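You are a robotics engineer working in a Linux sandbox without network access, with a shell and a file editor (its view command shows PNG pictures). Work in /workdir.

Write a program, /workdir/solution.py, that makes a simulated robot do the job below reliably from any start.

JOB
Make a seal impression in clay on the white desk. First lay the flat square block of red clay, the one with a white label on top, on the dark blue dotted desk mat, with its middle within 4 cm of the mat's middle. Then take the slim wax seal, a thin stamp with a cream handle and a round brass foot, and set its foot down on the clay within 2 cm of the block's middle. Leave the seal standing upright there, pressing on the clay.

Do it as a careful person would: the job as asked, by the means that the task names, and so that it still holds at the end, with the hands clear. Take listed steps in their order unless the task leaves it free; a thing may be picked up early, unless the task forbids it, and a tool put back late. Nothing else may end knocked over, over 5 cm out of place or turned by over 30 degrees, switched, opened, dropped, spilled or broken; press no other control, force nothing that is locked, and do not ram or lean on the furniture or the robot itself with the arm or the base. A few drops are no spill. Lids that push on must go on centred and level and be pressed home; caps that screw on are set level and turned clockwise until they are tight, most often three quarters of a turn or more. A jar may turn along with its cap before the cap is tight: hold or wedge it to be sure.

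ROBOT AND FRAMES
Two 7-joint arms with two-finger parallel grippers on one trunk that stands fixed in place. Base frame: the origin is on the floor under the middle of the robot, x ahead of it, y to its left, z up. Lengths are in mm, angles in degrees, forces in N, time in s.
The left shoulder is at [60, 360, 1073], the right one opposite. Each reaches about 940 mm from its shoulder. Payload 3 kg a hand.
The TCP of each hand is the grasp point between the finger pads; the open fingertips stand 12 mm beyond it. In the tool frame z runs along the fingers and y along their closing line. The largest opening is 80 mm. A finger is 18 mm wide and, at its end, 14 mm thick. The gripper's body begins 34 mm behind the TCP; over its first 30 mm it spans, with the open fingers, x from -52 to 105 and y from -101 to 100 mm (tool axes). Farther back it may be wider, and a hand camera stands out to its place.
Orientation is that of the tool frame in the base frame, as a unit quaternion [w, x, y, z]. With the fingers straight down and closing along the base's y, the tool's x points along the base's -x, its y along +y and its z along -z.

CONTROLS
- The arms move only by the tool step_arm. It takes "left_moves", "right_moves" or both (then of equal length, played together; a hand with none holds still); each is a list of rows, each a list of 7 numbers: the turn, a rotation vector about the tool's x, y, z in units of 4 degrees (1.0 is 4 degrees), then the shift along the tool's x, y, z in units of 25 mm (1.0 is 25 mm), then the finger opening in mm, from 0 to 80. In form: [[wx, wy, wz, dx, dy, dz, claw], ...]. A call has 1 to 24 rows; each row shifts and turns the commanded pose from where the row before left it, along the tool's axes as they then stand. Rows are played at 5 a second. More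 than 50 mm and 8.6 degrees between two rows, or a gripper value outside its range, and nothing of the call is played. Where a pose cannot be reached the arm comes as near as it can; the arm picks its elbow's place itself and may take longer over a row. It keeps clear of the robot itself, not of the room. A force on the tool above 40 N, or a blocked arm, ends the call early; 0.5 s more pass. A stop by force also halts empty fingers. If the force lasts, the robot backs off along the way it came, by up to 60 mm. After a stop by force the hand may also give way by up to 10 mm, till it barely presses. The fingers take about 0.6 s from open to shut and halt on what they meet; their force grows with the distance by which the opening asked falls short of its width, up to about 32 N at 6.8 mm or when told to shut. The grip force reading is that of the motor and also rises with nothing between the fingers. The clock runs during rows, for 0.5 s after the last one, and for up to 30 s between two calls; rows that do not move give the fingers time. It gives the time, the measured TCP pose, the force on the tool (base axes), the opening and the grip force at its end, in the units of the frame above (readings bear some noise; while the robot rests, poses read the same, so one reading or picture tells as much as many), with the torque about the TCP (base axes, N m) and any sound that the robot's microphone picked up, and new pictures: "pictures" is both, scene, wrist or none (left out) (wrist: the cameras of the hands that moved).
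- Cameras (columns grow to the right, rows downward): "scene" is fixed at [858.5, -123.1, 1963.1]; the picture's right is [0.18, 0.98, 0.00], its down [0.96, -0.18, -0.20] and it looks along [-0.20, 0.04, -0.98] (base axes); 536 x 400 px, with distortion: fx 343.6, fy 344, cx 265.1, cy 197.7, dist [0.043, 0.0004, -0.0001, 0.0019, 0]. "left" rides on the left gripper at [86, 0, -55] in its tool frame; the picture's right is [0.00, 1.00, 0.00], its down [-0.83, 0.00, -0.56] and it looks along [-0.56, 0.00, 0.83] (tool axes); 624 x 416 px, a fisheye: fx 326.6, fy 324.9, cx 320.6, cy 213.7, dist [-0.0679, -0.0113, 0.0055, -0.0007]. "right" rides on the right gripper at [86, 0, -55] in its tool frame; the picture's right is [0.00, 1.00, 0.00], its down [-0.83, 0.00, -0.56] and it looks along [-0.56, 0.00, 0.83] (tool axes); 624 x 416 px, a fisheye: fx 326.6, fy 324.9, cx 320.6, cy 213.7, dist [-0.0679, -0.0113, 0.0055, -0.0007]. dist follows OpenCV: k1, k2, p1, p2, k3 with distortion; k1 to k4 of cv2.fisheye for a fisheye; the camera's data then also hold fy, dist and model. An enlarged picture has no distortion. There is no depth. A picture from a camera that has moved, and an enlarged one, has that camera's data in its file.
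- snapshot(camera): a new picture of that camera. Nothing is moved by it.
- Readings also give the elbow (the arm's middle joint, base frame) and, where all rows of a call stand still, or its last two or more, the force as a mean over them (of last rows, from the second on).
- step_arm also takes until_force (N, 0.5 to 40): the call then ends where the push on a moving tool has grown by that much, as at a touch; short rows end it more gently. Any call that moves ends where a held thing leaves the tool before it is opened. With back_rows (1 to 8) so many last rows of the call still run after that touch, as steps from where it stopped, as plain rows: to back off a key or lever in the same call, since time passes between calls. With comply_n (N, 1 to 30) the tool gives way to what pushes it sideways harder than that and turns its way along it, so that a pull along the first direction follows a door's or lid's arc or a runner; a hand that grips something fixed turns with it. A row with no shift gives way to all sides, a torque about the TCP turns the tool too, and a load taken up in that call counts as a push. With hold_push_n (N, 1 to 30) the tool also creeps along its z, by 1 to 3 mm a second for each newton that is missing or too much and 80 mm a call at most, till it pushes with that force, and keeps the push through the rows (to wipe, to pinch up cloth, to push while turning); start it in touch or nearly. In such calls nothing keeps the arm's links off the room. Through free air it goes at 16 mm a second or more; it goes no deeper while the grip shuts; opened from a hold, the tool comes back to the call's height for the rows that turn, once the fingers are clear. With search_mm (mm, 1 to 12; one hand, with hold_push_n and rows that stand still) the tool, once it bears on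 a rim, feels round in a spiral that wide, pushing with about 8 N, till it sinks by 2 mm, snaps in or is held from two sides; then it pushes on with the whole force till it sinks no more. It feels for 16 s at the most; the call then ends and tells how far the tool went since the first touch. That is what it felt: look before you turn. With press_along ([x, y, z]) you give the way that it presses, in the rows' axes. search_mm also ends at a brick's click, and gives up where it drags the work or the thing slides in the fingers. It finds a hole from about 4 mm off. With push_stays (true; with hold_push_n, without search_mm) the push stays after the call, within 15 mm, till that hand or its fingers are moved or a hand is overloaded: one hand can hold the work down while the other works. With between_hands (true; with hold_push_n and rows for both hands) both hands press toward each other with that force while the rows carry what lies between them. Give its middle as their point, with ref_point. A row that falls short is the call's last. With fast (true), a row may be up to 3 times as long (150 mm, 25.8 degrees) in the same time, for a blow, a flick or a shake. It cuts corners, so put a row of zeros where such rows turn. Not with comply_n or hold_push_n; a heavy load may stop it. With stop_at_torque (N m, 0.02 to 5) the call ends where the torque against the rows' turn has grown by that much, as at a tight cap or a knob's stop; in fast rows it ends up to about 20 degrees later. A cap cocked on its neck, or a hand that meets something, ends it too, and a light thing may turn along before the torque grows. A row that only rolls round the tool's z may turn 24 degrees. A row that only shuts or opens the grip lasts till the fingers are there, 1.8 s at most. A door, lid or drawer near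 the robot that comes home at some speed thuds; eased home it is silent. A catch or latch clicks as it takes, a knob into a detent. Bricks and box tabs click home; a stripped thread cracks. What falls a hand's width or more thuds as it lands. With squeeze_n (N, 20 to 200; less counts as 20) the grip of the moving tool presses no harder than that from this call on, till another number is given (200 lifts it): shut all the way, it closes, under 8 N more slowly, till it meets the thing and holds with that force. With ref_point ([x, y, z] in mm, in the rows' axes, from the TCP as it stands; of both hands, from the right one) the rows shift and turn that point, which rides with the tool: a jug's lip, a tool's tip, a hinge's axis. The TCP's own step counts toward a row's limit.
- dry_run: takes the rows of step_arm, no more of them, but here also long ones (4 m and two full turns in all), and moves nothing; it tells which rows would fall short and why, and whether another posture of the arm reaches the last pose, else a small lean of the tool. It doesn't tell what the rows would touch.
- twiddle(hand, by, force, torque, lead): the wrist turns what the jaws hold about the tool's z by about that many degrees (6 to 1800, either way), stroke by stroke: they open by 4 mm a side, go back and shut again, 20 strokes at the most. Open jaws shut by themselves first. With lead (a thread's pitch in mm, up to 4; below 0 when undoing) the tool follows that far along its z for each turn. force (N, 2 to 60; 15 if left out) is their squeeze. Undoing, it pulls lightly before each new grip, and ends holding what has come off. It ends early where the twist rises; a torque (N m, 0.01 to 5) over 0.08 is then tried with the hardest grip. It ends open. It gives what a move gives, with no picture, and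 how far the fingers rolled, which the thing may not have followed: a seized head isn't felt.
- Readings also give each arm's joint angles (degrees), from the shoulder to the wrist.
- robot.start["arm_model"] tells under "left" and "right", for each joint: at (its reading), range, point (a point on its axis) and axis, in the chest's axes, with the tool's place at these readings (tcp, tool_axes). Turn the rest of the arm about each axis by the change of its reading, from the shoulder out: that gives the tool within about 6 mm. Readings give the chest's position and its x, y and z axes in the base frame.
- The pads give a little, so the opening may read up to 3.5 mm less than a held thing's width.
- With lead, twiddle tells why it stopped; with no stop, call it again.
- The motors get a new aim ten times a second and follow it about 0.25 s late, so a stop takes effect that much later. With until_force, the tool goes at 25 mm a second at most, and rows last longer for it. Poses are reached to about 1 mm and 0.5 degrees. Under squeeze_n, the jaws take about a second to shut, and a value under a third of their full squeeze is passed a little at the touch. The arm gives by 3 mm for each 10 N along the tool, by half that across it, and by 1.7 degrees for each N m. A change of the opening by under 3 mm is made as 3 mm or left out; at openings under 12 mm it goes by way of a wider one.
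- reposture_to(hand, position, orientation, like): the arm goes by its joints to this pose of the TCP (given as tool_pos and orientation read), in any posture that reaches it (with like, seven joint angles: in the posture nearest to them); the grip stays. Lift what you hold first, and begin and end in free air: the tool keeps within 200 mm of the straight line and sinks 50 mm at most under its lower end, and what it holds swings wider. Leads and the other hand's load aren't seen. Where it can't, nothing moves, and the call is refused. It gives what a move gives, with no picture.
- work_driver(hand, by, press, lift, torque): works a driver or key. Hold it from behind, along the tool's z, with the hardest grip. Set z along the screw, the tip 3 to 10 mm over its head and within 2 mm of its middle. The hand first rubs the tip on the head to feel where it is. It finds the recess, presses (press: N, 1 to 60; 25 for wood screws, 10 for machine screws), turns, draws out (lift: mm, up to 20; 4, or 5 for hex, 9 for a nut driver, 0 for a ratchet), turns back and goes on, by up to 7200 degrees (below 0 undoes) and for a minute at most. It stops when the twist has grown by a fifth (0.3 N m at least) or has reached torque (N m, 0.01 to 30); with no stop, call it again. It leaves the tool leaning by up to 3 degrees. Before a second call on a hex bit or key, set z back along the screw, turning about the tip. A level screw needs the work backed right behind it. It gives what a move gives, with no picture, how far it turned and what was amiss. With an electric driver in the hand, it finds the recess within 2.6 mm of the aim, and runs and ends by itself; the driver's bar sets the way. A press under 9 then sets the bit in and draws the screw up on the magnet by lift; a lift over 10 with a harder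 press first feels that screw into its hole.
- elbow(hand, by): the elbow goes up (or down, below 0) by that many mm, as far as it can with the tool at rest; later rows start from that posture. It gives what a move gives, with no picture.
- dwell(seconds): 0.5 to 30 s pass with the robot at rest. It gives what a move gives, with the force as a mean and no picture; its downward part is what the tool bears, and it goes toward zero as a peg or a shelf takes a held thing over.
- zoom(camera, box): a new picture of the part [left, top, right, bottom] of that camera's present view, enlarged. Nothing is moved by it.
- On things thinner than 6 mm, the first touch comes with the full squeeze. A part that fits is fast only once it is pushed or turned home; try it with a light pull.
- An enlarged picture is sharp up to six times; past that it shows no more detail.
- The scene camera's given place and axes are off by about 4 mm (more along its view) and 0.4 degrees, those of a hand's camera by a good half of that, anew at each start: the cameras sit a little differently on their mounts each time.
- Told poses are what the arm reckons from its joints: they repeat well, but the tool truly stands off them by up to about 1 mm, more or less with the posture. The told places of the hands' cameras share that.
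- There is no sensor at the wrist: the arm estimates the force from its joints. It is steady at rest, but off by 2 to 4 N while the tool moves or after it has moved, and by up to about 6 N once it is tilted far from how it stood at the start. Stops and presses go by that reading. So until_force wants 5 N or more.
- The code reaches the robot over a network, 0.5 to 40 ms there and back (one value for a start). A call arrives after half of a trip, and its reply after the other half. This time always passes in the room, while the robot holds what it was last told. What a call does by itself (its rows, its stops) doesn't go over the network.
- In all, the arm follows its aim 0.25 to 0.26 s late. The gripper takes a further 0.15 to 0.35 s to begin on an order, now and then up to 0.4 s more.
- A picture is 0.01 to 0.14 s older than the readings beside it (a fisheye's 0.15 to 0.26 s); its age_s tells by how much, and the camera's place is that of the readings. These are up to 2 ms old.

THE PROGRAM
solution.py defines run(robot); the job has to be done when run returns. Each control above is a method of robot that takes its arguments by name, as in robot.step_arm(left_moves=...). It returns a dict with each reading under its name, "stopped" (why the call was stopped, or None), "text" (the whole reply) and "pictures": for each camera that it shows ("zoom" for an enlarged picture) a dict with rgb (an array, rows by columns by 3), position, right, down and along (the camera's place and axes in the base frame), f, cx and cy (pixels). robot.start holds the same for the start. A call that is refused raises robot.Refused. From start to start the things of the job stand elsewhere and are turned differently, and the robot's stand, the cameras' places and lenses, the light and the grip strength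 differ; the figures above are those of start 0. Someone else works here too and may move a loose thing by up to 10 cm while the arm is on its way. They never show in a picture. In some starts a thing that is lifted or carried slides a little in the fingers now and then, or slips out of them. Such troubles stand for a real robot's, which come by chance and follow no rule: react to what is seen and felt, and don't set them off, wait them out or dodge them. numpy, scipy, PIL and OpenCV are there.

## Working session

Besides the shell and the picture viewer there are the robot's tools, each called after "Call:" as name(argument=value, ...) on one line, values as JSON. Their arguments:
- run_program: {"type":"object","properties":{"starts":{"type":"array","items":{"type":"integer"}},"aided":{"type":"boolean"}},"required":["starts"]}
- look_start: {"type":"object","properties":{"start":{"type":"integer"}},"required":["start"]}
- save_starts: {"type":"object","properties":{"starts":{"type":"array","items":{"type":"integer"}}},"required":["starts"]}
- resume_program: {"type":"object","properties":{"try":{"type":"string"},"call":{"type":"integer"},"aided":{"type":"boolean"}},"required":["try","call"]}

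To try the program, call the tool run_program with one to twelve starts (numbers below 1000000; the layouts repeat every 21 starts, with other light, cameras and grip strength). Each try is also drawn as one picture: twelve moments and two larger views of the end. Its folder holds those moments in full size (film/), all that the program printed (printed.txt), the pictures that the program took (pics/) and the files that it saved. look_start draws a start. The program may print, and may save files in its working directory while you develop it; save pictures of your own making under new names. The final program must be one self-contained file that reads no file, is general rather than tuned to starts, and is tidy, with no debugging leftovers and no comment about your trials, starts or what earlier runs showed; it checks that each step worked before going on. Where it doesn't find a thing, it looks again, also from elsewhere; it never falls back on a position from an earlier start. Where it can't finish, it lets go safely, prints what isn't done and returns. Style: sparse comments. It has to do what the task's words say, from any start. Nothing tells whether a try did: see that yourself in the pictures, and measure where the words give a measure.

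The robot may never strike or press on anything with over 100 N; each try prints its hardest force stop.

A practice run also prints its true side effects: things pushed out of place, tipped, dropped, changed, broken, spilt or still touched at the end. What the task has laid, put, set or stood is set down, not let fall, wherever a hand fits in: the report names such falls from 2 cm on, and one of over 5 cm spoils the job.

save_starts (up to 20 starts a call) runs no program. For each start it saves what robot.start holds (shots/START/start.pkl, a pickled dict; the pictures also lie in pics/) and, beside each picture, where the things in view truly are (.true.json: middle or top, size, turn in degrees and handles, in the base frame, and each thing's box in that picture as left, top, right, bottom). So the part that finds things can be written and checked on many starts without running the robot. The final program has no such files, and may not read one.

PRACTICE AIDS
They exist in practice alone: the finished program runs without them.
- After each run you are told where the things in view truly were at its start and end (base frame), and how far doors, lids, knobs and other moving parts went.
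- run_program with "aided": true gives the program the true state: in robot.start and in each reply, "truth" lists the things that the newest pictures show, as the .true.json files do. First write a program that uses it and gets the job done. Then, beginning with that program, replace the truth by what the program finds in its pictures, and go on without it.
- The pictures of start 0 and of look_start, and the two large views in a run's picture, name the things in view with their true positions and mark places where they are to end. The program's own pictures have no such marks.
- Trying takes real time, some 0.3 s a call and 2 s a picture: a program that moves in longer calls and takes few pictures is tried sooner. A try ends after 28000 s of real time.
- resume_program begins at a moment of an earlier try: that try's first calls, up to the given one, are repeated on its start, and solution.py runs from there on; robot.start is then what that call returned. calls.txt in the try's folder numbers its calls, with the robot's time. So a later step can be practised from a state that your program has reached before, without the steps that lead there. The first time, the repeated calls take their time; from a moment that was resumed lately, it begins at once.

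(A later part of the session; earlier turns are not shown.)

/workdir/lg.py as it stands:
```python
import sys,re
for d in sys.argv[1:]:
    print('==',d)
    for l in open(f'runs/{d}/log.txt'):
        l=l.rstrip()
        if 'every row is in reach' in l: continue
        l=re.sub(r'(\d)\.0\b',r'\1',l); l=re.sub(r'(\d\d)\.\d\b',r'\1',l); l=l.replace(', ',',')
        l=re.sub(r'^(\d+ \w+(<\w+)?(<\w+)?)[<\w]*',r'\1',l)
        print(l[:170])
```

```bash
cd /workdir; cat src/p6_job.py src/p4_room.py
```

```text
# ---------------------------------------------------------------- the job

class Job:
    ROUNDS = 14
    CLAY_TOLERANCE, SEAL_TOLERANCE = 28, 13
    LIFT = 16  # things travel low, so that a slip can't end in a real fall

    def __init__(self, robot):
        self.robot = robot
        self.arms = [Arm(robot, "left"), Arm(robot, "right")]
        self.scene, self.scene_error = None, np.zeros(3)
        self.mat = None
        self.obstacles, self.room = None, Room()
        self.barred = []
        self.seal_handled = False
        self.missing = "the clay is not on the mat's middle and the seal is not on it"

    def do(self):
        for _ in range(self.ROUNDS):
            try:
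                if self.next_step():
                    break
            except (Setback, self.robot.Refused) as trouble:
                print("Setback:", trouble)
        for arm in self.arms:
            try:
                self.withdraw(arm)
            except (Setback, self.robot.Refused) as trouble:
                print(f"The {arm.side} hand is not clear:", trouble)
        print("Not done: " + self.missing if self.missing else "Done: the seal stands on the clay.")

    def next_step(self):
        """Take stock with both hands clear and do what is due; tells whether the job is done."""
        for arm in self.arms:
            self.withdraw(arm)
        self.locate_mat()
        clay = self.search("clay", lambda view: find_clay(view, self.mat), [self.scene])
        laid = apart(clay.middle, self.mat.middle) < self.CLAY_TOLERANCE
        self.missing = ("the seal is not on the clay" if laid
                        else "the clay is not on the mat's middle with the seal on it")
        if not laid and not self.seal_handled:
            self.lay_clay(clay)
            return False
        seal, clay = self.search("seal", lambda view: self.both(view, clay))
        offset = apart(seal.foot, clay.middle)
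        if laid and seal.axis[2] > 0.9 and offset < self.SEAL_TOLERANCE:
            self.missing = None
            return True
        if laid or offset < 130:
            self.move_seal(seal, clay, laid)
        else:
            self.lay_clay(clay)
        return False

    # looking

    def overhead(self, picture):
        view = View.of(picture)
        view.position += self.scene_error
        return view

    def locate_mat(self):
        """From above; failing that, with the hands' cameras from high up."""
        self.scene = self.overhead(self.robot.snapshot(camera="scene")["pictures"]["scene"])
        self.mat = find_mat(self.scene) or self.mat
        for height, arm in product((370, 450), self.arms):
            if self.mat is None:
                self.travel(arm, np.array([460, 90 * arm.sign, DESK + height, 180, 0, 0]))
                self.mat = find_mat(arm.look())
                self.withdraw(arm)
        if self.mat is None:
            raise Setback("the mat is not to be seen")

    def views(self):
        """Enlarged parts of the desk from above, then looks with each hand."""
        along = lengthwise(self.mat)
        height, width = self.scene.rgb.shape[:2]
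        for offset, ahead, size in ((0, 0, 130), (350, 110, 290), (-350, 110, 290), (0, 110, 290)):
            place = self.mat.middle + offset * along + [ahead, 0, 0]
            half = np.array([width / height, 1]) * size / self.scene.mm_per_pixel(place)
            middle = self.scene.project(place).clip(half, [width, height] - half)
            box = [int(edge) for edge in np.r_[middle - half, middle + half]]
            yield self.overhead(self.robot.zoom(camera="scene", box=box)["pictures"]["zoom"])
        for arm in self.arms:
            for offset, back in ((400, 40), (120, 120), (300, 160)):
                place = self.mat.middle + arm.sign * offset * along + [-back, 0, 240]
                self.travel(arm, np.r_[place, 180, 0, 0])
                yield arm.look()
            self.withdraw(arm)

    def search(self, name, find, first=()):
        for view in chain(first, self.views()):
            found = find(view)
            if found is not None:
                for arm in self.arms:
                    self.withdraw(arm)
                return found
        raise Setback(f"the {name} is not to be seen")

    def both(self, view, clay):
        """Seal and clay as one view has them, so that its error drops out of their distance."""
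        clay = find_clay(view, self.mat, clay.middle) or clay
        seal = find_seal(view, self.mat, clay)
        return seal and (seal, clay)

    def survey(self, arm, clay):
        """Map what stands around the clay from well back; returns the clay as seen from there."""
        outward = arm.outward(clay.middle)
        lookout = arm.raised(np.r_[clay.middle, arm.camera_ahead + outward, 67, 0], 270, 205)
        inward = -50 * arm.sign * heading(outward + 90)
        arm.move(np.r_[arm.pose[:3], lookout[3], 0, 0])
        views = []
        for aside, lower in ((0, 0), (1, 0), (1, 1), (0, 1)):
            arm.move(shifted(arm.raised(lookout, -30 * lower, 40 * lower), aside * inward))
            views.append(arm.look())
        seen = find_clay(views[0], self.mat, clay.middle) or find_clay(views[-1], self.mat, clay.middle) or clay
        if apart(seen.middle, clay.middle) < 30:
            error = (seen.middle - clay.middle) * [1, 1, 0]
            self.scene_error += error
            self.mat = Slab(self.mat.middle + error, self.mat.yaw)
        self.obstacles = obstacle_points(views, self.mat, seen)
        self.room = Room(self.obstacles)
        return seen

    def true_camera(self, arm, seal, see):
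        """Measure the hand camera's error, which turns with the hand; returns the seal without it."""
        first, turns, error = arm.pose, np.array([80, -80, 55, -55]), np.zeros(3)
        spins = Rotation.from_euler("z", turns[:, None], degrees=True).as_matrix()
        others = np.c_[seal.foot + spins @ (first[:3] - seal.foot), first[3:] + np.outer(turns, [1, 0, 0])]
        plan = self.choose(arm, [np.array([first, other]) for other in others], range(4))
        if plan is not None:
            arm.move(plan[1])
            again = see(arm.look(), seal)
            if again is not None and apart(again.foot, seal.foot) < 14:
                spin = frames(arm.pose) @ frames(first).T
                error[:2] = np.linalg.solve((spin - np.eye(3))[:2, :2], (again.foot - seal.foot)[:2])
        arm.camera_error = error @ frames(first)
        return Seal(seal.foot - error, seal.axis)

    # moving

    def by_distance(self, place):
        return sorted(self.arms, key=lambda arm: apart(arm.shoulder, place))

    def choose(self, arm, plans, costs, room=None, **options):
        fresh = (plan for _, plan in ranked(room or self.room, arm, plans, costs, **options)
                 if not any(np.linalg.norm(plan - pose, axis=1).min() < 22 for pose in self.barred))
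        return next((plan for plan in islice(fresh, 15) if arm.reaches(plan)), None)

    def travel(self, arm, goal):
        """Go to the goal, by a way farther up and back where the straight one is tight."""
        if np.linalg.norm(goal - arm.pose) < 5:
            return
        detours = grid((0, 40, 90), (0, 70, 150))
        plans = [np.array([arm.pose, arm.raised(arm.pose, *d), arm.raised(goal, *d), goal]) for d in detours]
        margin = min(8, self.room.around(arm.pose, HAND) - 2)
        for _, plan in ranked(self.room, arm, plans, 0.05 * detours.sum(1), margin=margin):
            arm.move(*plan[1:], step=30)
            return
        raise Setback(f"the {arm.side} arm finds no free way")

    def withdraw(self, arm):
        """Set down what the hand holds, and take the hand back to its place beside the mat."""
        if arm.holds():
            arm.feel(arm.raised(arm.pose, -70))
            arm.grip(OPEN)
        if arm.pose[2] < DESK + 95:
            arm.move(arm.raised(arm.pose, 42), step=12)
        if arm.claw != OPEN:
            arm.grip(OPEN)
        yaw = np.clip(arm.pose[3], *sorted([180, arm.camera_ahead]))
        home = np.r_[arm.shoulder[:2] + [400, 20 * arm.sign], DESK + 240, yaw, 0, 0]
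        try:
            self.travel(arm, home)
        except Stuck:
            arm.unwind(home)

    def close_in(self, arm, thing, see, plan):
        """Come to just above a thing, looking at each stage and starting over where it has moved."""
        for _ in range(6):
            self.travel(arm, plan(thing)[0])
            guess, thing = thing, see(arm.look(), thing)
            if thing is None:
                raise Setback("the hand's camera doesn't find the thing where it was")
            if apart(thing[0], guess[0]) > 25:
                continue
            if isinstance(thing, Seal) and arm.camera_error is None:
                thing = self.true_camera(arm, thing, see)
            stops = plan(thing)
            self.travel(arm, stops[0])
            arm.move(stops[1], step=20)
            seen = see(arm.look(), thing)
            if seen is not None and not has_moved(thing, seen, 7):
                return seen, shifted(stops, seen[0] - thing[0])
            arm.move(stops[0], step=20)
            thing = seen or thing
        raise Setback("the thing doesn't stay where it is seen")

    def take(self, arm, thing, see, stops, widths):
        arm.move(stops[1])
        if arm.feel(stops[2], force=8) and arm.pose[2] > stops[2][2] + 3:
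            self.barred.append(stops[2])
            raise Setback("something is in the hand's way")
        seen = see(arm.look(), thing)
        if seen is not None and has_moved(thing, seen, 9):
            raise Setback("the thing has moved")
        arm.grip(0)
        if not widths[0] < arm.width < widths[1]:
            arm.grip(OPEN)
            raise Setback("the fingers didn't get a proper hold")

    def carry(self, arm, poses):
        arm.move(*poses, step=22)
        if not arm.holds():
            raise Setback("the thing slipped out of the fingers")

    # the clay

    def lay_clay(self, clay):
        def see(view, last):
            return find_clay(view, self.mat, last.middle)

        def plan(block):
            return self.plan_for_clay(arm, block)

        arm = self.by_distance(clay.middle)[0]
        if self.obstacles is None:
            clay = self.survey(arm, clay)
        clay, stops = self.close_in(arm, clay, see, plan)
        if len(stops) == 4:
            self.slide(arm, stops)
            return
        self.take(arm, clay, see, stops, (50, 62))

        frame = frames(arm.pose)
        held = Slab(arm.pose[:3] + (((clay.middle - arm.pose[:3]) @ frame) * [1, 0, 1]) @ frame.T, arm.pose[3])
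        skin = np.concatenate([hand_skin(CLAY_SIDE), (clay_skin(held) - arm.pose[:3]) @ frame])
        way = (self.mat.middle - held.middle) * [1, 1, 0]
        options = grid((0.25, 0.5, 0.75), range(-120, 121, 30), (self.LIFT, self.LIFT + 22, self.LIFT + 55))
        plans = [shifted(arm.pose, np.array([0 * way, part * way + aside * heading(bearing(way) + 90), way]) + lift * UP)
                 for part, aside, lift in options]
        margin = min(8, self.room.around(plans[0][0], skin) - 2)
        route = self.choose(arm, plans, 0.04 * np.abs(options[:, 1]) + 2 * options[:, 2], skin=skin, margin=margin)
        if route is None:
            self.barred.append(stops[2])
            raise Setback("there is no free way to the mat with this hold")
        bottom = arm.pose[2] - clay.middle[2] + DESK - 6
        self.carry(arm, route)
        if not arm.feel(np.r_[arm.pose[:2], bottom, arm.pose[3:]]):
            raise Setback("the clay didn't touch the mat")
        arm.grip(OPEN)

    def plan_for_clay(self, arm, clay):
        """Stops for a grasp or, where none is free and in reach, for sliding the block to a better place."""
        stops = self.choose(arm, *clay_grasps(arm, clay))
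        if stops is not None:
            return stops
        skin, spots = clay_skin(clay), []
        for angle, length in grid(range(0, 360, 20), (35, 70, 105)):
            shift = length * heading(angle)
            place = clay.middle + shift
            gaps = self.room.clearance(skin + np.linspace(0, 1, 9)[:, None, None] * shift).min(1)
            climbs = clay.middle[2] == DESK and over_mat(self.mat, skin + shift, 4).any()
            if gaps.min() >= min(8, gaps[0] - 1) and gaps[-1] >= 8 and not climbs:
                plans, costs = clay_grasps(arm, Slab(place, clay.yaw))
                easy = costs < 16
                cost, _ = next(ranked(self.room, arm, plans[easy, 1:], costs[easy], margin=14), (150, None))
                spots.append((cost + 0.05 * length + 0.1 * apart(place, arm.shoulder) - 0.2 * min(gaps[-1], 60), shift))
        for _, shift in sorted(spots, key=lambda spot: spot[0])[:8]:
            stops = self.choose(arm, *clay_slides(arm, clay, shift))
            if stops is not None:
                return stops
        self.barred.clear()
        self.obstacles = None
        raise Setback("the hand can't get at the clay")

    def slide(self, arm, stops):
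        touch, end = stops[2:]
        arm.move(arm.raised(touch, 12), step=12)
        if not arm.feel(arm.raised(touch, -6), force=5) or arm.pose[2] > touch[2] + 5:
            self.barred.append(touch)
            raise Setback("the fingertip didn't come down on the clay")
        pressing = arm.raised(arm.pose, -1.5)
        arm.move(pressing, pressing + end - touch, step=8)

    # the seal

    def move_seal(self, seal, clay, laid):
        """Stand the seal on the clay or, if it lies or the clay is out of place, on the mat's end."""
        def see(view, last):
            return find_seal(view, self.mat, clay, last)

        def grasp(hand, thing):
            return self.choose(hand, *seal_grasps(hand, thing), room=room, margin=3)

        def plan(thing):
            stops = grasp(arm, thing)
            if stops is None:
                self.barred.clear()
                raise Setback("no hand can get at the seal")
            return stops

        room = Room(np.concatenate([clay_skin(clay)] + [self.obstacles] * (self.obstacles is not None)))
        near, far = self.by_distance(seal.foot + [0, 130, 0])
        arm = far if grasp(near, seal) is None else near
        seal, stops = self.close_in(arm, seal, see, plan)
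        self.seal_handled = True
        self.take(arm, seal, see, stops, (14, 26))

        foot = (seal.foot - arm.pose[:3]) @ frames(arm.pose) * [1, 0, 1]
        over = clay.middle + (CLAY_THICK + self.LIFT) * UP
        aside = np.r_[(self.mat.middle + 240 * lengthwise(self.mat))[:2], over[2]]
        if laid and seal.axis[2] > 0.9:
            self.carry_seal(arm, foot, seal.axis, self.LIFT, over)
            if not self.press(arm, clay, foot):
                self.carry_seal(arm, foot, UP, 0, aside)
        else:
            lift = max(over[2] - seal.foot[2], 0) + FOOT_RADIUS * (1 - seal.axis[2])
            self.carry_seal(arm, foot, seal.axis, lift, aside)

    def carry_seal(self, arm, foot, axis, lift, target):
        """Bring the seal to the target upright or, where the hold rules that out, lying ready to be stood up."""
        angles = uprighted(arm, axis)
        if axis[2] > 0.9 or arm.pose[4] > 40:
            turns = np.array([0, 20, -20, 40, -40, 65, -65])
            angles[0] = arm.outward(target) + 180
        else:
            turns = grid((-360, 0, 360), (0, -20, 20)).sum(1)
            angles = arm.pose[3:] + [wrap(self.arms[0].outward(target) + 210 - bearing(axis)), 0, 0]
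            target = target + FOOT_RADIUS * UP
        routes = seal_routes(arm, foot, lift, target, angles + np.outer(turns, [1, 0, 0]))
        route = self.choose(arm, routes, 0.2 * np.abs(turns), skin=hand_skin(20), margin=4)
        if route is None:
            self.barred.append(arm.pose)
            raise Setback("there is no way to carry the seal with this hold")
        self.carry(arm, route)

    def press(self, arm, clay, foot):
        """Press the foot on the clay's middle, correcting what has slid; tells whether the clay was there."""
        level = (arm.pose[:3] + frames(arm.pose) @ foot)[2]
        for touches in range(5):
            view = arm.look()
            if not arm.holds():
                raise Setback("the seal slipped out of the fingers")
            seen = find_clay(view, self.mat, clay.middle)
            if not touches and (seen is None or apart(seen.middle, clay.middle) > 30):
                return False
            clay, grip = seen or clay, arm.pose[:3]
            seal = find_held_seal(view, grip, level) or Seal(np.r_[grip[:2], level], UP)
            leans = seal.axis[2] < np.cos(np.radians(7 if touches else 14))
            if touches and apart(seal.foot, clay.middle) < 8 and not leans:
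                break
            clear = 10 if touches else 0
            over = np.r_[clay.middle[:2], level + clear, uprighted(arm, seal.axis) if leans else arm.pose[3:]]
            self.carry(arm, [arm.raised(arm.pose, clear), placing(over, (seal.foot - grip) @ frames(arm.pose))])
            if not arm.feel(arm.raised(arm.pose, -self.LIFT - 10), force=7):
                raise Setback("the seal didn't touch the clay")
            level = clay.middle[2] + CLAY_THICK
        arm.move(arm.raised(arm.pose, -3))
        arm.move(arm.raised(arm.pose, 2))
        arm.grip(OPEN)
        return True


def has_moved(before, after, limit):
    if isinstance(before, Seal):
        turned = before.axis @ after.axis < 0.95
    else:
        turned = abs(wrap(before.yaw - after.yaw, 90)) > 6
    return turned or apart(before[0], after[0]) > limit


def run(robot):
    Job(robot).do()


# ---------------------------------------------------------------- obstacles

def edge_points(views, target):
    """Places of the edges that the first view shows, from their parallax in the other views."""
    focal, size, window = 220.0, (640, 470), (7, 7)
    way = target - views[0].position
    flats = [v.facing(v.position + way, focal, size) for v in views]
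    first = flats[0]
    shades = [np.sqrt(flat.rgb.mean(-1) + 8) for flat in flats]
    details = [cv2.GaussianBlur(s, (0, 0), 0.8) - cv2.GaussianBlur(s, (0, 0), 2.5) for s in shades]
    usable = [cv2.erode(np.uint8(flat.rgb.max(-1) > 0), disc(13)) for flat in flats]
    edges = cv2.Canny(np.uint8(cv2.GaussianBlur(first.rgb, (0, 0), 0.9).clip(0, 255)), 12, 30, L2gradient=True)
    rows, columns = np.nonzero(edges * usable[0])

    def local(a, b):
        return cv2.blur(a * b, window)[rows, columns]

    nearness = np.linspace(1 / 2000, 1 / 140, 115)
    own = local(details[0], details[0])
    score = np.zeros((len(nearness), len(rows)))
    for k, (n, near) in product(range(1, len(flats)), enumerate(nearness)):
        x, y, z = first.axes @ (first.position - flats[k].position) * near
        warp = np.c_[np.eye(2), first.centre * z + focal * np.array([x, y])] / (1 + z)
        other, seen = (cv2.warpAffine(image[k], warp, size, flags=cv2.INTER_LINEAR | cv2.WARP_INVERSE_MAP)
                       for image in (details, usable))
        alike = local(details[0], other) / np.sqrt(own * local(other, other) + 1e-8)
        score[n] += np.where(seen[rows, columns], alike, 0.6) / (len(flats) - 1)
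    steps = np.arange(len(nearness))
    best = score.argmax(0).clip(1, steps[-2])
    before, peak, after = (score[best + d, np.arange(len(best))] for d in (-1, 0, 1))
    rival = np.where(np.abs(steps[:, None] - best) > 4, score, -1).max(0)
    sure = (peak > 0.78) & (peak - rival > 0.08) & (best > 1) & (best < steps[-2])
    exact = best + 0.5 * (before - after) / np.minimum(before - 2 * peak + after, -1e-6)
    return (first.position + first.rays(np.c_[columns, rows]) / np.interp(exact, steps, nearness)[:, None])[sure]


def obstacle_points(views, mat, clay):
    """Points that fill the things around the clay, from views taken a little apart."""
    clouds = []
    for k, view in enumerate(views):
        points = edge_points(views[k:] + views[:k], clay.middle + 80 * UP)
        if len(points) < 50:
            raise Setback("the hand's pictures show too little of the desk")
        on_mat = over_mat(mat, view.on_level(view.project(points), DESK), -18)
        dots = points[on_mat & (np.abs(points[:, 2] - DESK) < 30), 2]
        scale = 1.0
        if len(dots) > 30:
            scale = (view.position[2] - DESK - MAT_THICK) / (view.position[2] - np.median(dots))
        clouds.append(view.position + (points[~on_mat] - view.position) * scale)
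    points = np.concatenate(clouds)
    votes = sum(cKDTree(cloud).query(points)[0] < 7 for cloud in clouds)
    from_clay = np.abs((points - clay.middle) @ heading(clay.yaw + np.array([0, 90])).T).max(1)
    points = points[(votes >= 3) & (points[:, 2] > DESK + np.where(from_clay < 40, 35, 13))]
    crowd = cKDTree(points).query_ball_point(points, 10, return_length=True)
    low = points[:, 2] < DESK + 40

    # Flat things show only their edges, so they are taken to go on behind them.
    rims = points[low & (crowd > 20)]
    flat = (rims + np.arange(0, 100, 5)[:, None, None] * heading(bearing(rims - clay.middle))).reshape(-1, 3)
    return np.concatenate([points[~low & (crowd > 6)], flat[~over_mat(mat, flat, -5)]])


class Room:
    """How far each place over the desk is from the nearest thing."""
    CELL, CORNER, SHAPE = 6.0, np.array([380.0, -900.0, DESK]), (135, 300, 75)
    HANGING = 200

    def __init__(self, points=np.empty((0, 3))):
        cells = np.round((points - self.CORNER) / self.CELL).astype(int)
        seen = np.zeros(self.SHAPE, bool)
        seen[tuple(cells[((cells >= 0) & (cells < self.SHAPE)).all(1)].T)] = True
        high = np.arange(self.SHAPE[2]) * self.CELL > self.HANGING
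        standing = np.logical_or.accumulate((seen & ~high)[..., ::-1], 2)[..., ::-1]
        solid = standing | np.logical_or.accumulate(seen & high, 2)
        self.distance = ndimage.distance_transform_edt(~solid) * self.CELL if solid.any() else solid + 99.0

    def clearance(self, points):
        cells = np.moveaxis((points - self.CORNER) / self.CELL, -1, 0)
        return ndimage.map_coordinates(self.distance, cells, order=1, mode="nearest")

    def around(self, poses, skin):
        """The least clearance of these points of the tool frame, for each pose."""
        return self.clearance(skin @ np.swapaxes(frames(poses), -1, -2) + poses[..., None, :3]).min(-1)
```

```bash
cd /workdir; cat src/p2_vision.py; cat dev_log.py dev_fault.py mk.sh brief.py
```

```text
# ---------------------------------------------------------------- pictures

class View:
    """A white-balanced picture and its camera."""

    def __init__(self, rgb, position, axes, focal, centre, dist=None, fisheye=False):
        self.rgb, self.position, self.axes = rgb, position, axes
        self.focal, self.centre, self.dist, self.fisheye = focal, centre, dist, fisheye

    @classmethod
    def of(cls, picture):
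        rgb = picture["rgb"].astype(np.float32)
        pixels = rgb[::3, ::3].reshape(-1, 3)
        pale = pixels[pixels.min(1) >= 0.68 * pixels.max(1)]
        if len(pale) > 100:
            white = np.median(pale[pale.sum(1) >= np.percentile(pale.sum(1), 90)], 0)
            rgb *= 200 / np.maximum(white, 40)
        axes = np.array([picture[k] for k in ("right", "down", "along")], float)
        focal = np.array([picture["f"], picture.get("fy", picture["f"])])
        return cls(rgb, np.array(picture["position"], float), axes, focal,
                   np.array([picture["cx"], picture["cy"]]), picture.get("dist"),
                   picture.get("model") == "fisheye")

    def project(self, points):
        x, y, z = np.moveaxis((points - self.position) @ self.axes.T, -1, 0)
        k = self.dist
        if self.fisheye:
            r = np.maximum(np.hypot(x, y), 1e-9)
            t = np.minimum(np.arctan2(r, z), 1.4)
            scale = t * np.polyval([k[3], k[2], k[1], k[0], 1], t * t) / r
            a, b = x * scale, y * scale
        else:
            a, b = x / np.maximum(z, 1e-6), y / np.maximum(z, 1e-6)
            if k is not None:
                r2 = a * a + b * b
                g = np.polyval([k[4], k[1], k[0], 1], r2)
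                a, b = (a * g + 2 * k[2] * a * b + k[3] * (r2 + 2 * a * a),
                        b * g + 2 * k[3] * a * b + k[2] * (r2 + 2 * b * b))
        return np.stack([a, b], -1) * self.focal + self.centre

    def rays(self, pixels):
        flat = (np.asarray(pixels, float) - self.centre) / self.focal
        if self.dist is not None:
            undistort = cv2.fisheye.undistortPoints if self.fisheye else cv2.undistortPoints
            flat = undistort(flat.reshape(-1, 1, 2), np.eye(3), np.array(self.dist, float)).reshape(flat.shape)
        return flat @ self.axes[:2] + self.axes[2]

    def on_level(self, pixels, z):
        rays = self.rays(pixels)
        return self.position + rays * ((z - self.position[2]) / np.minimum(rays[..., 2], -1e-6))[..., None]

    def sample(self, points, image=None):
        """The image at a 2-D array of points in space; zero outside the picture."""
        at = self.project(points).astype(np.float32)
        return cv2.remap(self.rgb if image is None else image, at, None, cv2.INTER_LINEAR)

    def mm_per_pixel(self, point):
        return np.linalg.norm(point - self.position) / self.focal[0]

    def facing(self, point, focal, size):
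        """The same picture as a plain pinhole camera turned toward the point would take it."""
        along = unit(point - self.position)
        down = unit(np.cross(along, self.axes[0]))
        out = View(None, self.position, np.array([np.cross(down, along), down, along]),
                   np.array([focal, focal]), (np.array(size) - 1) / 2)
        out.rgb = self.sample(self.position + 100 * out.rays(pixel_grid(size)))
        return out


def pixel_grid(size):
    return np.stack(np.meshgrid(np.arange(size[0]), np.arange(size[1])), -1)


def disc(diameter):
    n = int(diameter) // 2 * 2 + 1
    return cv2.getStructuringElement(cv2.MORPH_ELLIPSE, (n, n))


def is_red(rgb):
    r, g, b = np.moveaxis(rgb, -1, 0)
    return (r - np.maximum(g, b) > 0.45 * r + 5) & (g - b < 0.13 * r)


def is_blue(rgb):
    return rgb[..., 2] > 1.08 * rgb[..., :2].max(-1)


def is_white(rgb):
    return (rgb.min(-1) > 0.6 * rgb.max(-1)) & (rgb.max(-1) > 70)


def brassiness(rgb):
    r, g, b = np.moveaxis(rgb, -1, 0)
    return (ramp((g - b) / (r + 15), 0.2, 0.36) * (r > 0.97 * g)).astype(np.float32)


def blobs(view, mask, z):
    """Place on the level z and visible area (mm2) of each patch of the mask."""
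    _, _, stats, middles = cv2.connectedComponentsWithStats(mask.astype(np.uint8))
    for area, middle in zip(stats[1:, cv2.CC_STAT_AREA], middles[1:]):
        if area >= 4:
            place = view.on_level(middle, z)
            yield place, area * view.mm_per_pixel(place) ** 2


def on_desk(place):
    return 350 < place[0] < 1150 and abs(place[1]) < 900


def climb(score, tries, steps):
    """Best score and parameters, searched from the tries on in ever finer steps."""
    for scale in (1, 0.5, 0.25, 0.125, 0):
        scores = score(tries)
        order = np.argsort(-scores)[:6]
        best = scores[order[0]], tries[order[0]]
        tries = (tries[order, None] + scale * grid(*[(-s, 0, s) for s in steps])).reshape(-1, len(steps))
    return best


def find_mat(view):
    """The mat, as the rectangle that its dots fill, or None if a part of it is hidden."""
    step, size = 2.0, (900, 450)
    above = View(None, np.array([700, 0, DESK + MAT_THICK + 1000]), np.array([[0, -1, 0], [-1, 0, 0], -UP]),
                 np.full(2, 1000 / step), np.array(size) / 2)
    shade = view.sample(above.on_level(pixel_grid(size), DESK + MAT_THICK)).min(-1)
    shade = cv2.GaussianBlur(shade, (0, 0), 2 / step)
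    ground = cv2.morphologyEx(shade, cv2.MORPH_OPEN, disc(20 / step))
    bright = cv2.dilate(shade, disc(14 / step)) - ground
    spots = (shade - ground > 0.5 * bright) & (bright > 0.22 * ground + 10)
    _, _, stats, middles = cv2.connectedComponentsWithStats(np.uint8(spots))
    extents = stats[:, 2:4] * step
    dots = above.on_level(middles[(extents.min(1) >= 6) & (extents.max(1) <= 20)], DESK + MAT_THICK)
    if len(dots) < 120:
        return None

    def depths(p):
        """How far each dot is inside each of the four sides."""
        axes = np.stack([heading(p[:, 2]), heading(p[:, 2] + 90)], -1)
        local = (dots - p[:, None] * [1, 1, 0]) @ axes
        return np.tile(MAT_SIZE / 2, 2) + np.concatenate([local, -local], -1)

    x, y, _ = np.median(dots, 0)
    shifts = np.arange(-90, 91, 18.0)
    _, best = climb(lambda p: np.sqrt(ramp(depths(p).min(-1), -4, 26)).sum(1),
                    grid(x + shifts, y + shifts, np.arange(-90, 90, 5.0)), (10, 10, 2.5))
    inside = depths(best[None])[0]
    inside = inside[inside.min(1) > 0]
    if len(inside) < 120 or (inside < 30).sum(0).min() < 5:
        return None
    return Slab(np.array([*best[:2], DESK]), best[2])


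def clay_corners(middle, yaw):
    half, bevel = CLAY_SIDE / 2, 2.0
    local = np.concatenate([grid((-a, a), (-b, b), (1.0, CLAY_THICK - 1.0))
                            for a, b in ((half, half - bevel), (half - bevel, half))])
    return middle + local @ np.array([heading(yaw), heading(yaw + 90), UP])


def fit_clay(view, seed, level):
    """Match the block's outline to the red patch at the seed; returns (misfit in mm, block)."""
    step = 0.6
    local = view.facing(seed, np.linalg.norm(seed - view.position) / step, (260, 260))
    red = cv2.morphologyEx(is_red(local.rgb).astype(np.uint8), cv2.MORPH_OPEN, disc(3))
    _, labels = cv2.connectedComponents(cv2.dilate(red, disc(30 / step)))
    rows, columns = np.nonzero(red)
    if len(rows) < 600:
        return np.inf, None
    nearest = np.argmin(np.hypot(rows - 130, columns - 130))
    mine = labels[rows, columns] == labels[rows[nearest], columns[nearest]]
    hull = cv2.convexHull(np.stack([columns[mine], rows[mine]], -1).astype(np.int32))[:, 0]
    inside = cv2.fillConvexPoly(np.zeros_like(red), hull, 1) > 0
    if not (0.35 < red[inside].mean() < 0.93 and is_white(local.rgb)[inside].mean() > 0.08):
        return np.inf, None
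    ways = heading(np.arange(0, 360, 10.0))[:, :2].T
    seen = (hull @ ways).max(0)

    def block(p):
        return Slab(np.array([p[0], p[1], level]), wrap(p[2], 90))

    def misfit(p):
        outline = (local.project(clay_corners(*block(p))) @ ways).max(0)
        return np.r_[(outline - seen) * step + p[3], p[3]]

    start = local.on_level((hull.min(0) + hull.max(0)) / 2, level + CLAY_THICK / 2)
    fit = min((optimize.least_squares(misfit, [*start[:2], yaw, 0], loss="cauchy")
               for yaw in (0, 30, 60)), key=lambda f: f.cost)
    shown = np.sort(fit.fun)[:-9]  # one corner may be hidden
    return np.abs(shown).mean() + max(fit.x[3] - 1.5, 0), block(fit.x)


def find_clay(view, mat, near=None):
    patches = [p for p, area in blobs(view, is_red(view.rgb), DESK + CLAY_THICK)
               if 120 < area < 6000 and on_desk(p) and (near is None or apart(p, near) < 170)]
    fits = [fit_clay(view, p, level_at(mat, p)) for p in patches]
    misfit, clay = min(fits, key=lambda f: f[0], default=(np.inf, None))
    if clay is None or misfit > 0.7 + 0.2 * view.mm_per_pixel(clay.middle):
        return None
    return clay


def seal_scores(view, feet, axes):
    """How well the handle's outline and the brass foot of each supposed seal show in the view."""
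    feet, axes = feet[:, None], axes[:, None]
    sight = unit(feet + FOOT_THICK * axes - view.position)
    slant = (axes * sight).sum(-1, keepdims=True)
    side = unit(np.cross(axes, sight))
    front, onward = unit(slant * axes - sight), unit(axes - slant * sight)
    gap = max(1.2, 1.5 * view.mm_per_pixel(feet[0, 0]))

    heights = np.arange(26.0, 75.0, 4.0)[:, None]
    radii, stations = np.interp(heights, *HANDLE.T), feet + heights * axes
    turn = np.radians(np.arange(-60, 61, 30))[:, None]
    dome = np.sin(turn) * side + np.cos(turn) * onward
    outline = np.concatenate([stations + radii * side, stations - radii * side, feet + 69 * axes + 11 * dome], 1)
    outward = np.concatenate([side + 0 * stations, -side + 0 * stations, dome], 1)
    inner, outer = (view.sample(outline + s * gap * outward) for s in (-1, 1))
    step = (inner - outer) / (inner + outer + 30).mean(-1, keepdims=True)
    contrast = np.abs(step.mean(-1)) + 2 * np.abs(step[..., 0] - step[..., 2])
    pale = ramp(inner.min(-1) / (inner.max(-1) + 1), 0.45, 0.65) * (inner[..., 2] < 1.15 * inner[..., 0])
    edges = (pale * contrast / (contrast + 0.06)).mean(1)

    # The foot's side mirrors what it stands on, so its face counts for more.
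    turn = np.radians(np.arange(15, 360, 30))[:, None]
    ring, near = np.sin(turn) * side + np.cos(turn) * front, np.cos(turn) > 0
    face = np.where(slant < 0, FOOT_THICK, 0)
    rim = np.where(near, FOOT_THICK - face, face) * axes + FOOT_RADIUS * ring
    normal = unit(ring - sight * (ring * sight).sum(-1, keepdims=True))
    within = np.concatenate([face * axes + r * ring for r in (FOOT_RADIUS - gap, 7)]
                            + [FOOT_THICK / 2 * axes + FOOT_RADIUS * ring[:, near[:, 0]], [[12], [18]] * axes], 1)
    beyond = np.concatenate([rim + d * normal for d in (gap, 2 * gap + 1.5)], 1)
    to_handle = within[:, :, None] - (stations - feet)[:, None, ::2]
    off_sight = np.linalg.norm(np.cross(to_handle, sight[:, None]), axis=-1)
    shown = (off_sight > radii[::2, 0]).all(-1) | (slant[..., 0] > -0.8)
    weights = shown * np.r_[np.ones(24), np.full(6, 0.7), 1, 1] + 1e-3
    brass = brassiness(view.rgb)
    return (edges + np.average(view.sample(feet + within, brass), 1, weights)
            - view.sample(feet + beyond, brass).mean(1))


def fit_seal(view, build, tries, steps):
    """Search the parameters that build() turns into feet and axes; returns (score, seal)."""
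    score, best = climb(lambda p: seal_scores(view, *build(p)), tries, steps)
    feet, axes = build(best[None])
    return score, Seal(feet[0], axes[0])


def fit_standing(view, foot):
    shifts = np.arange(-10, 11, 2.0)
    return fit_seal(view, lambda p: (foot + np.pad(p, ((0, 0), (0, 1))), UP + 0 * p[:, :1]),
                    grid(shifts, shifts), (1, 1))


def fit_lying(view, spot, slope):
    def build(p):
        axes = unit(heading(p[:, 2]) - slope * UP)
        return spot + p * [1, 1, 0] - 6 * axes, axes

    shifts = np.arange(-7.5, 8, 2.5)
    return fit_seal(view, build, grid(shifts, shifts, np.arange(0, 360, 4.0)), (1.2, 1.2, 2))


def find_seal(view, mat, clay, last=None):
    """The seal, standing or lying, on the desk, the mat or the clay; in doubt, as it was last seen."""
    fits, likely = [], UP if last is None else last.axis
    for spot, area in blobs(view, brassiness(view.rgb) > 0.6, DESK + FOOT_THICK):
        if not (60 < area < 1300 and over_mat(mat, spot, 300)) or (last is not None and apart(spot, last.foot) > 170):
            continue
        around = view.sample(spot + np.array([22, 30])[:, None, None] * heading(np.arange(0, 360, 10.0)))
        if (is_white(around) | is_red(around) | is_blue(around) & over_mat(mat, spot, 40)).mean() < 0.5:
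            continue
        pixel, level, top = view.project(spot), level_at(mat, spot), clay.middle[2] + CLAY_THICK
        offset = apart(view.on_level(pixel, top + FOOT_THICK), clay.middle)
        for z in [top] * int(offset < 42) + [level] * int(offset > 20):
            fits += [fit_standing(view, view.on_level(pixel, z + FOOT_THICK) - FOOT_THICK * UP),
                     fit_lying(view, view.on_level(pixel, z + FOOT_RADIUS), (z - level) / SEAL_GRIP)]
    score, seal = max(fits, key=lambda f: f[0] + 0.15 * (f[1].axis @ likely > 0.9), default=(0, None))
    return seal if score > 0.95 else None


def find_held_seal(view, grip, level):
    """The seal hanging from the grip with its foot at this level."""
    def build(p):
        feet = np.c_[grip[:2] + p, np.full(len(p), level)]
        return feet, unit(grip - feet)

    shifts = np.arange(-39, 40, 3.0)
    score, seal = fit_seal(view, build, grid(shifts, shifts), (1.5, 1.5))
    return seal if score > 0.7 else None

import pickle, sys, time, builtins, traceback
LOG=[]; 
def note(*a): LOG.append(' '.join(str(x) for x in a))
def print(*a): note('PRINT',*a); builtins.print(*a)
def _r(x):
    if x is None: return None
    if isinstance(x,np.ndarray): return np.round(x,1).tolist()
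    if isinstance(x,tuple): return [_r(y) for y in x]
    return round(float(x),1)
class Spy:
    def __init__(s,robot): s.r=robot; s.start=robot.start; s.Refused=robot.Refused; s.n=0; s.T={}; s.pics=[]; s.seen(robot.start)
    def seen(s,r):
        now={t['name']:t for t in r.get('truth',[])}; s.T.update(now)
        return ' '.join(f"{n[:4]}{now[n]['centre']}y{now[n]['yaw']}t{now[n]['tilt']}" for n in('clay block','wax seal') if n in now)
    def __getattr__(s,name):
        def call(**kw):
            s.n+=1; f=sys._getframe(1); names=[]
            while f and f.f_code.co_name not in('next_step','do','run'): names.append(f.f_code.co_name); f=f.f_back
            r=getattr(s.r,name)(**kw); h='left' if 'left_moves' in kw else 'right'
            tag='<'.join(n for n in names if n not in('play','<genexpr>'))
            if name=='step_arm':
                w,x,y,z=r[h+'_orientation']
                note(s.n,tag,r['t'],h[0],r[h+'_tool_pos'],_r(angles_of(Rotation.from_quat([x,y,z,w]),180)),'F',r[h+'_ft_force'],'w',r[h+'_grip_width'],(r['stopped'] or '')[:70],s.seen(r),[(k,r[k]) for k in r if 'sound' in k and r[k]] or '')
            elif name=='dry_run': note(s.n,tag,r['text'][:200].replace('\n',' '))
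            else: note(s.n,tag,name,s.seen(r))
            return r
        return call
def spy_on(name):
    f=globals()[name]
    def g(*a,**k):
        t=time.time(); r=f(*a,**k); note('   ',name,_r(r),round(time.time()-t,1)); KEEP.append((name,dict(vars(a[0]),rgb=a[0].rgb.astype(np.float16)),[tuple(x) if isinstance(x,tuple) else x for x in a[1:]],r and tuple(r),dict(SPY[0].T))); return r
    globals()[name]=g
KEEP=[]; SPY=[]
for _n in('find_mat','find_clay','find_seal','find_held_seal'): spy_on(_n)
_choose=Job.choose
def choose(self,arm,plans,costs,**k):
    t=time.time(); r=_choose(self,arm,plans,costs,**k)
    note('    choose',len(plans),r is not None and (_r(r[min(2,len(r)-1)]),_r(r[-1]),_r(k.get('room',self.room).around(path(r,15),k.get('skin',HAND)).min())),round(time.time()-t,1)); return r
Job.choose=choose
def prepare(job): pass
def run(robot):
    spy=Spy(robot); SPY.append(spy); job=Job(spy)
    try:
        prepare(job); job.do()
    except Exception: note(traceback.format_exc()); raise
    finally:
        open('log.txt','w').write('\n'.join(LOG)+'\n'); pickle.dump((KEEP,job.obstacles,job.mat and tuple(job.mat)),open('keep.pkl','wb'))

def knock(job,arm,at,direction,z,length=75,before=35):
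    d=heading(np.float64(direction)); yaw=180+arm.outward(at)
    job.withdraw(arm); arm.grip(0); arm.claw=1
    a=np.r_[(at-before*d)[:2],z,yaw,0,0]
    arm.move(arm.raised(a,110),a); arm.move(shifted(a,length*d),step=14); arm.move(arm.raised(arm.pose,100)); arm.grip(OPEN)
    job.robot.dwell(seconds=4); note('PRINT fault injected')
def prepare(job):
    spy=job.robot; truth=lambda n: np.array(spy.T[n]['centre'])
    kind,direction=FAULTS[int(truth('wax seal')[0])]
    done=[]
    if kind=='topple_start':
        knock(job,job.arms[0],truth('wax seal'),direction,825,length=50); job.seal_handled=False
    if kind in('topple_end','shove_end'):
        real=job.move_seal
        def move_seal(*a,**k):
            real(*a,**k)
            if not done:
                done.append(1); job.robot.snapshot(camera='scene')
                if kind=='topple_end': knock(job,job.arms[0],truth('wax seal'),direction,843,length=50)
        job.move_seal=move_seal
    if kind in('shove_clay','shove_carry'):
        real=job.move_seal if kind=='shove_clay' else job.press
        def f(*a,**k):
            if not done:
                done.append(1)
                if kind=='shove_clay': knock(job,job.arms[1],truth('clay block'),direction,770,length=110,before=65)
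                else:
                    arm=job.arms[0]; here=arm.pose; arm.move(shifted(here,np.array([0,260,0]))); w=job.withdraw
                    knock(job,job.arms[1],truth('clay block'),direction,770,length=110,before=65); w(job.arms[1]); arm.move(here)
            return real(*a,**k)
        setattr(job,real.__name__,f)
cd /workdir; sh build.sh; cat prog.py dev_log.py dev_fault.py > solution.py; echo "FAULTS=$1" >> solution.py
import sys,re,glob,numpy as np
for d in sorted(sum((glob.glob('runs/'+a+'*') for a in sys.argv[1:]),[])):
    print('==',d); last={}
    for l in open(f'{d}/log.txt'):
        l=l.rstrip(); show=l.startswith('PRINT') or 'Error' in l or (l.strip().startswith('choose') and 'False' in l) or ('sound' in l) or ('stopped' in l and 'changed by as' not in l)
        if l.strip().startswith('choose') and 'False' not in l:
            n=int(l.split()[1]); show=n>60
        for n,p,y,t in re.findall(r'(clay|wax )\[([^\]]*)\]y(\S+?)t(\d+)',l):
            p=np.array(eval(p))
            if n in last and (np.linalg.norm(p-last[n][0])>4 or abs(int(t)-last[n][1])>3): show=True
            last[n]=p,int(t)
        if 'None' in l and 'find' in l: show=True
        if show:
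            l=re.sub(r'(\d)\.0\b',r'\1',l); l=re.sub(r'(\d\d)\.\d\b',r'\1',l); l=l.replace(', ',','); l=re.sub(r' F \[[^\]]*\]','',l); l=l.replace('the force on the tool changed by as muc','')
            print(re.sub(r'^(\d+ \w+(<\w+)?(<\w+)?)[<\w]*',r'\1',l)[:190])
```

```bash
cd /workdir; python lg.py 018_start1 | head -90; ls runs/018_start1 runs/018_start1/pics | head -60
```

```text
== 018_start1
1 move<travel<withdraw 3 l [459,379,990] [180,-0.1,0] F [-2.6,-0.8,-2] w 79  clay[917,-340,758]y90.0t0 wax [816,348,790]y-174.0t0
2 grip<knock<prepare 6.4 l [459,379,990] [180,-0.1,0] F [-2.6,-0.7,-2] w 0  clay[917,-340,758]y90.0t0 wax [816,348,790]y-174.0t0
3 move<knock<prepare 9.7 l [783,336,823] [179,0.1,0] F [-0.2,-2.5,-1.2] w 0  clay[917,-340,758]y90.0t0 wax [816,348,790]y-174.0t0
4 move<knock<prepare 11 l [829,353,825] [179,0.2,0] F [-0.8,-2.7,0.1] w 0  clay[917,-340,758]y90.0t0 wax [862,366,762]y112.0t90
5 move<knock<prepare 12 l [829,353,923] [179,0.2,0] F [-1.1,-2.4,-2] w 0  clay[917,-340,758]y90.0t0 wax [862,366,762]y110.0t90
6 grip<knock<prepare 13 l [829,353,924] [179,0.2,0] F [-1.4,-1.3,-0.6] w 79  clay[917,-340,758]y90.0t0 wax [862,366,762]y110.0t90
7 knock<prepare dwell clay[917,-340,758]y90.0t0 wax [862,366,762]y110.0t90
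PRINT fault injected
8 move<travel<withdraw 21 l [459,380,988] [179,-0.1,0.1] F [-1.3,-0.8,-1.6] w 79  clay[917,-340,758]y90.0t0 wax [862,366,762]y110.0t90
9 move<travel<withdraw 23 r [459,-380,990] [180,-0,0] F [1.1,0.7,0.3] w 79  clay[917,-340,758]y90.0t0 wax [862,366,762]y110.0t90
10 locate_mat snapshot clay[917,-340,758]y90.0t0 wax [862,366,762]y110.0t90
    find_mat [[684,-84,750],-0.3] 0.3
    find_clay [[921,-344,750],0.2] 0.1
11 move<survey<lay_clay 29 r [459,-380,989] [353,-0.1,-0.1] F [1.1,-0.6,-0.5] w 79  clay[917,-340,758]y90.0t0 wax [862,366,762]y110.0t90
12 move<survey<lay_clay 30 r [459,-380,989] [0.9,-0.1,-0.1] F [0.3,-0.1,0.4] w 79  clay[917,-340,758]y90.0t0 wax [862,366,762]y110.0t90
13 move<survey<lay_clay 33 r [716,-347,1020] [0.5,67,0.5] F [0.4,-0.5,1.7] w 79  clay[917,-340,758]y90.0t0 wax [862,366,762]y110.0t90
14 look<survey<lay_clay 34 r [716,-347,1020] [0.5,67,0.5] F [0.9,-0.7,1.5] w 79  clay[917,-340,758]y90.0t0 wax [862,366,762]y110.0t90
15 move<survey<lay_clay 36 r [714,-298,1019] [0.3,67,0.7] F [1.1,-1.1,2.1] w 79  clay[917,-340,758]y90.0t0 wax [862,366,762]y110.0t90
16 look<survey<lay_clay 36 r [714,-298,1020] [0.5,67,0.5] F [0.9,-0.5,1.8] w 79  clay[917,-340,758]y90.0t0 wax [862,366,762]y110.0t90
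17 move<survey<lay_clay 38 r [675,-298,990] [1.9,67,-1] F [2,-0.1,2.7] w 79  clay[917,-340,758]y90.0t0 wax [862,366,762]y110.0t90
18 look<survey<lay_clay 39 r [675,-299,990] [1.9,67,-1] F [1.6,0.2,2.5] w 79  clay[917,-340,758]y90.0t0 wax [862,366,762]y110.0t90
19 move<survey<lay_clay 40 r [676,-348,990] [0.8,67,0.4] F [0.5,1.4,1.6] w 79  clay[917,-340,758]y90.0t0 wax [862,366,762]y110.0t90
20 look<survey<lay_clay 41 r [676,-348,990] [0.7,67,0.3] F [0.3,1.3,1.9] w 79  clay[917,-340,758]y90.0t0 wax [862,366,762]y110.0t90
    find_clay [[918,-338,750],-0.3] 0.1
    choose 693 ([918,-338,768,359,26,0],[918,-338,768,359,26,0],38) 4.8
22 move<travel<close_in 49 r [862,-339,867] [359,25,-0.2] F [0,-1,0] w 79  clay[917,-340,758]y90.0t0 wax [862,366,762]y110.0t90
23 look<close_in<lay_clay 50 r [862,-338,867] [359,25,-0.2] F [-0.5,-1.1,0] w 79  clay[917,-340,758]y90.0t0 wax [862,366,762]y110.0t90
    find_clay [[918,-338,750],0.2] 0
    choose 693 ([918,-338,768,360,26,0],[918,-338,768,360,26,0],38) 0.3
25 move<close_in<lay_clay 53 r [908,-338,807] [0.2,26,0.3] F [0.7,-1.5,0.1] w 79  clay[1000,-357,758]y89.0t0 wax [862,366,762]y110.0t90
26 look<close_in<lay_clay 54 r [908,-337,806] [0.2,26,0.3] F [0.3,-1.3,0.6] w 79  clay[1000,-357,758]y89.0t0 wax [862,366,762]y110.0t90
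    find_clay [[1001,-354,750],-0.9] 0
27 move<close_in<lay_clay 56 r [863,-339,868] [0.3,25,-0.3] F [1.6,-0.1,0.8] w 79  clay[1000,-357,758]y89.0t0 wax [862,366,762]y110.0t90
    choose 693 False 0
    choose 924 False 0
    choose 924 False 0
    choose 924 False 0
    choose 924 False 0
    choose 924 False 0
    choose 924 False 0.1
    choose 924 False 0.1
    choose 924 False 0.1
PRINT Setback: the hand can't get at the clay
28 move<travel<withdraw 61 r [460,-381,988] [359,0.1,0] F [0.8,-0.7,1.5] w 79  clay[1000,-357,758]y89.0t0 wax [862,366,762]y110.0t90
29 locate_mat snapshot clay[1000,-357,758]y89.0t0 wax [862,366,762]y110.0t90
    find_mat [[681,-78,750],0] 0.2
    find_clay [[1001,-355,750],-0.4] 0.1
30 move<survey<lay_clay 62 r [461,-381,988] [0.5,0.1,-0] F [0.6,-1.1,1.9] w 79  clay[1000,-357,758]y89.0t0 wax [862,366,762]y110.0t90
31 move<survey<lay_clay 64 r [795,-356,1019] [359,66,0.7] F [0.2,-0.2,2.3] w 79  clay[1000,-357,758]y89.0t0 wax [862,366,762]y110.0t90
32 look<survey<lay_clay 65 r [796,-356,1019] [359,66,0.7] F [0.2,0,2.3] w 79  clay[1000,-357,758]y89.0t0 wax [862,366,762]y110.0t90
33 move<survey<lay_clay 67 r [795,-306,1019] [0.2,67,-0.2] F [0.2,-1.9,1.8] w 79  clay[1000,-357,758]y89.0t0 wax [862,366,762]y110.0t90
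34 look<survey<lay_clay 68 r [795,-306,1020] [0.2,67,-0.2] F [0.4,-1.6,2.2] w 79  clay[1000,-357,758]y89.0t0 wax [862,366,762]y110.0t90
35 move<survey<lay_clay 69 r [755,-306,990] [0.2,67,-0.2] F [1.8,-0.7,1.5] w 79  clay[1000,-357,758]y89.0t0 wax [862,366,762]y110.0t90
36 look<survey<lay_clay 70 r [755,-306,990] [0.2,67,-0.2] F [1.7,-0.6,1.6] w 79  clay[1000,-357,758]y89.0t0 wax [862,366,762]y110.0t90
37 move<survey<lay_clay 71 r [757,-356,988] [1,67,-0.2] F [0.5,0.9,2.5] w 79  clay[1000,-357,758]y89.0t0 wax [862,366,762]y110.0t90
38 look<survey<lay_clay 72 r [757,-356,988] [0.9,67,-0.3] F [0.5,0.5,2.8] w 79  clay[1000,-357,758]y89.0t0 wax [862,366,762]y110.0t90
    find_clay [[1001,-355,750],-0.8] 0.1
    choose 693 False 0
    choose 924 False 0
    choose 924 False 0
    choose 924 False 0
    choose 924 False 0
    choose 924 False 0
    choose 924 False 0
    choose 924 False 0
    choose 924 False 0
PRINT Setback: the hand can't get at the clay
39 move<travel<withdraw 82 r [459,-379,989] [360,0.2,0.3] F [1.3,0,-0.3] w 79  clay[1000,-357,758]y89.0t0 wax [862,366,762]y110.0t90
40 locate_mat snapshot clay[1000,-357,758]y89.0t0 wax [862,366,762]y110.0t90
    find_mat [[681,-75,750],-1.2] 0.2
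    find_clay [[1001,-355,750],-0.5] 0.1
41 move<survey<lay_clay 83 r [459,-379,989] [0,0.1,-0.3] F [1.2,0.1,0.4] w 79  clay[1000,-357,758]y89.0t0 wax [862,366,762]y110.0t90
42 move<survey<lay_clay 85 r [796,-355,1018] [0.1,66,0.5] F [0.4,0.1,1.7] w 79  clay[1000,-357,758]y89.0t0 wax [862,366,762]y110.0t90
43 look<survey<lay_clay 86 r [796,-355,1019] [359,66,0.7] F [0,0.5,1.9] w 79  clay[1000,-357,758]y89.0t0 wax [862,366,762]y110.0t90
44 move<survey<lay_clay 88 r [796,-307,1018] [0.4,66,-0.4] F [0.2,-0.5,3.2] w 79  clay[1000,-357,758]y89.0t0 wax [862,366,762]y110.0t90
45 look<survey<lay_clay 90 r [795,-306,1020] [0.4,66,-0.4] F [0.6,-0.4,2.6] w 79  clay[1000,-357,758]y89.0t0 wax [862,366,762]y110.0t90
46 move<survey<lay_clay 91 r [755,-306,989] [0.5,67,0.1] F [1.8,0,3.2] w 79  clay[1000,-357,758]y89.0t0 wax [862,366,762]y110.0t90
47 look<survey<lay_clay 92 r [756,-306,989] [0.5,67,0.1] F [1.6,0.2,2.8] w 79  clay[1000,-357,758]y89.0t0 wax [862,366,762]y110.0t90
48 move<survey<lay_clay 93 r [755,-356,989] [0.1,67,0.1] F [1.2,2,2.2] w 79  clay[1000,-357,758]y89.0t0 wax [862,366,762]y110.0t90
49 look<survey<lay_clay 94 r [756,-356,989] [359,67,0.2] F [0.7,1.8,1.9] w 79  clay[1000,-357,758]y89.0t0 wax [862,366,762]y110.0t90
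    find_clay [[1001,-355,750],-1.1] 0.1
    choose 693 False 0
    choose 924 False 0
    choose 924 False 0
    choose 924 False 0
    choose 924 False 0
    choose 924 False 0
    choose 924 False 0
    choose 924 False 0
runs/018_start1:
calls.txt
film
film.png
keep.pkl
log.txt
pics
printed.txt
solution.py

runs/018_start1/pics:
000_left.json
000_left.png
000_right.json
000_right.png
000_scene.json
000_scene.png
014_scene.json
014_scene.png
019_right.json
019_right.png
022_right.json
022_right.png
024_right.json
024_right.png
027_right.json
027_right.png
031_right.json
031_right.png
035_right.json
035_right.png
039_scene.json
039_scene.png
042_right.json
042_right.png
045_right.json
045_right.png
047_right.json
047_right.png
049_right.json
049_right.png
053_scene.json
053_scene.png
056_right.json
056_right.png
059_right.json
059_right.png
061_right.json
061_right.png
064_right.json
064_right.png
067_scene.json
067_scene.png
070_right.json
070_right.png
073_right.json
073_right.png
075_right.json
075_right.png
077_right.jsonTraceback (most recent call last):
  File "/workdir/lg.py", line 9, in <module>
    print(l[:170])
    ~~~~~^^^^^^^^^
BrokenPipeError: [Errno 32] Broken pipe
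```

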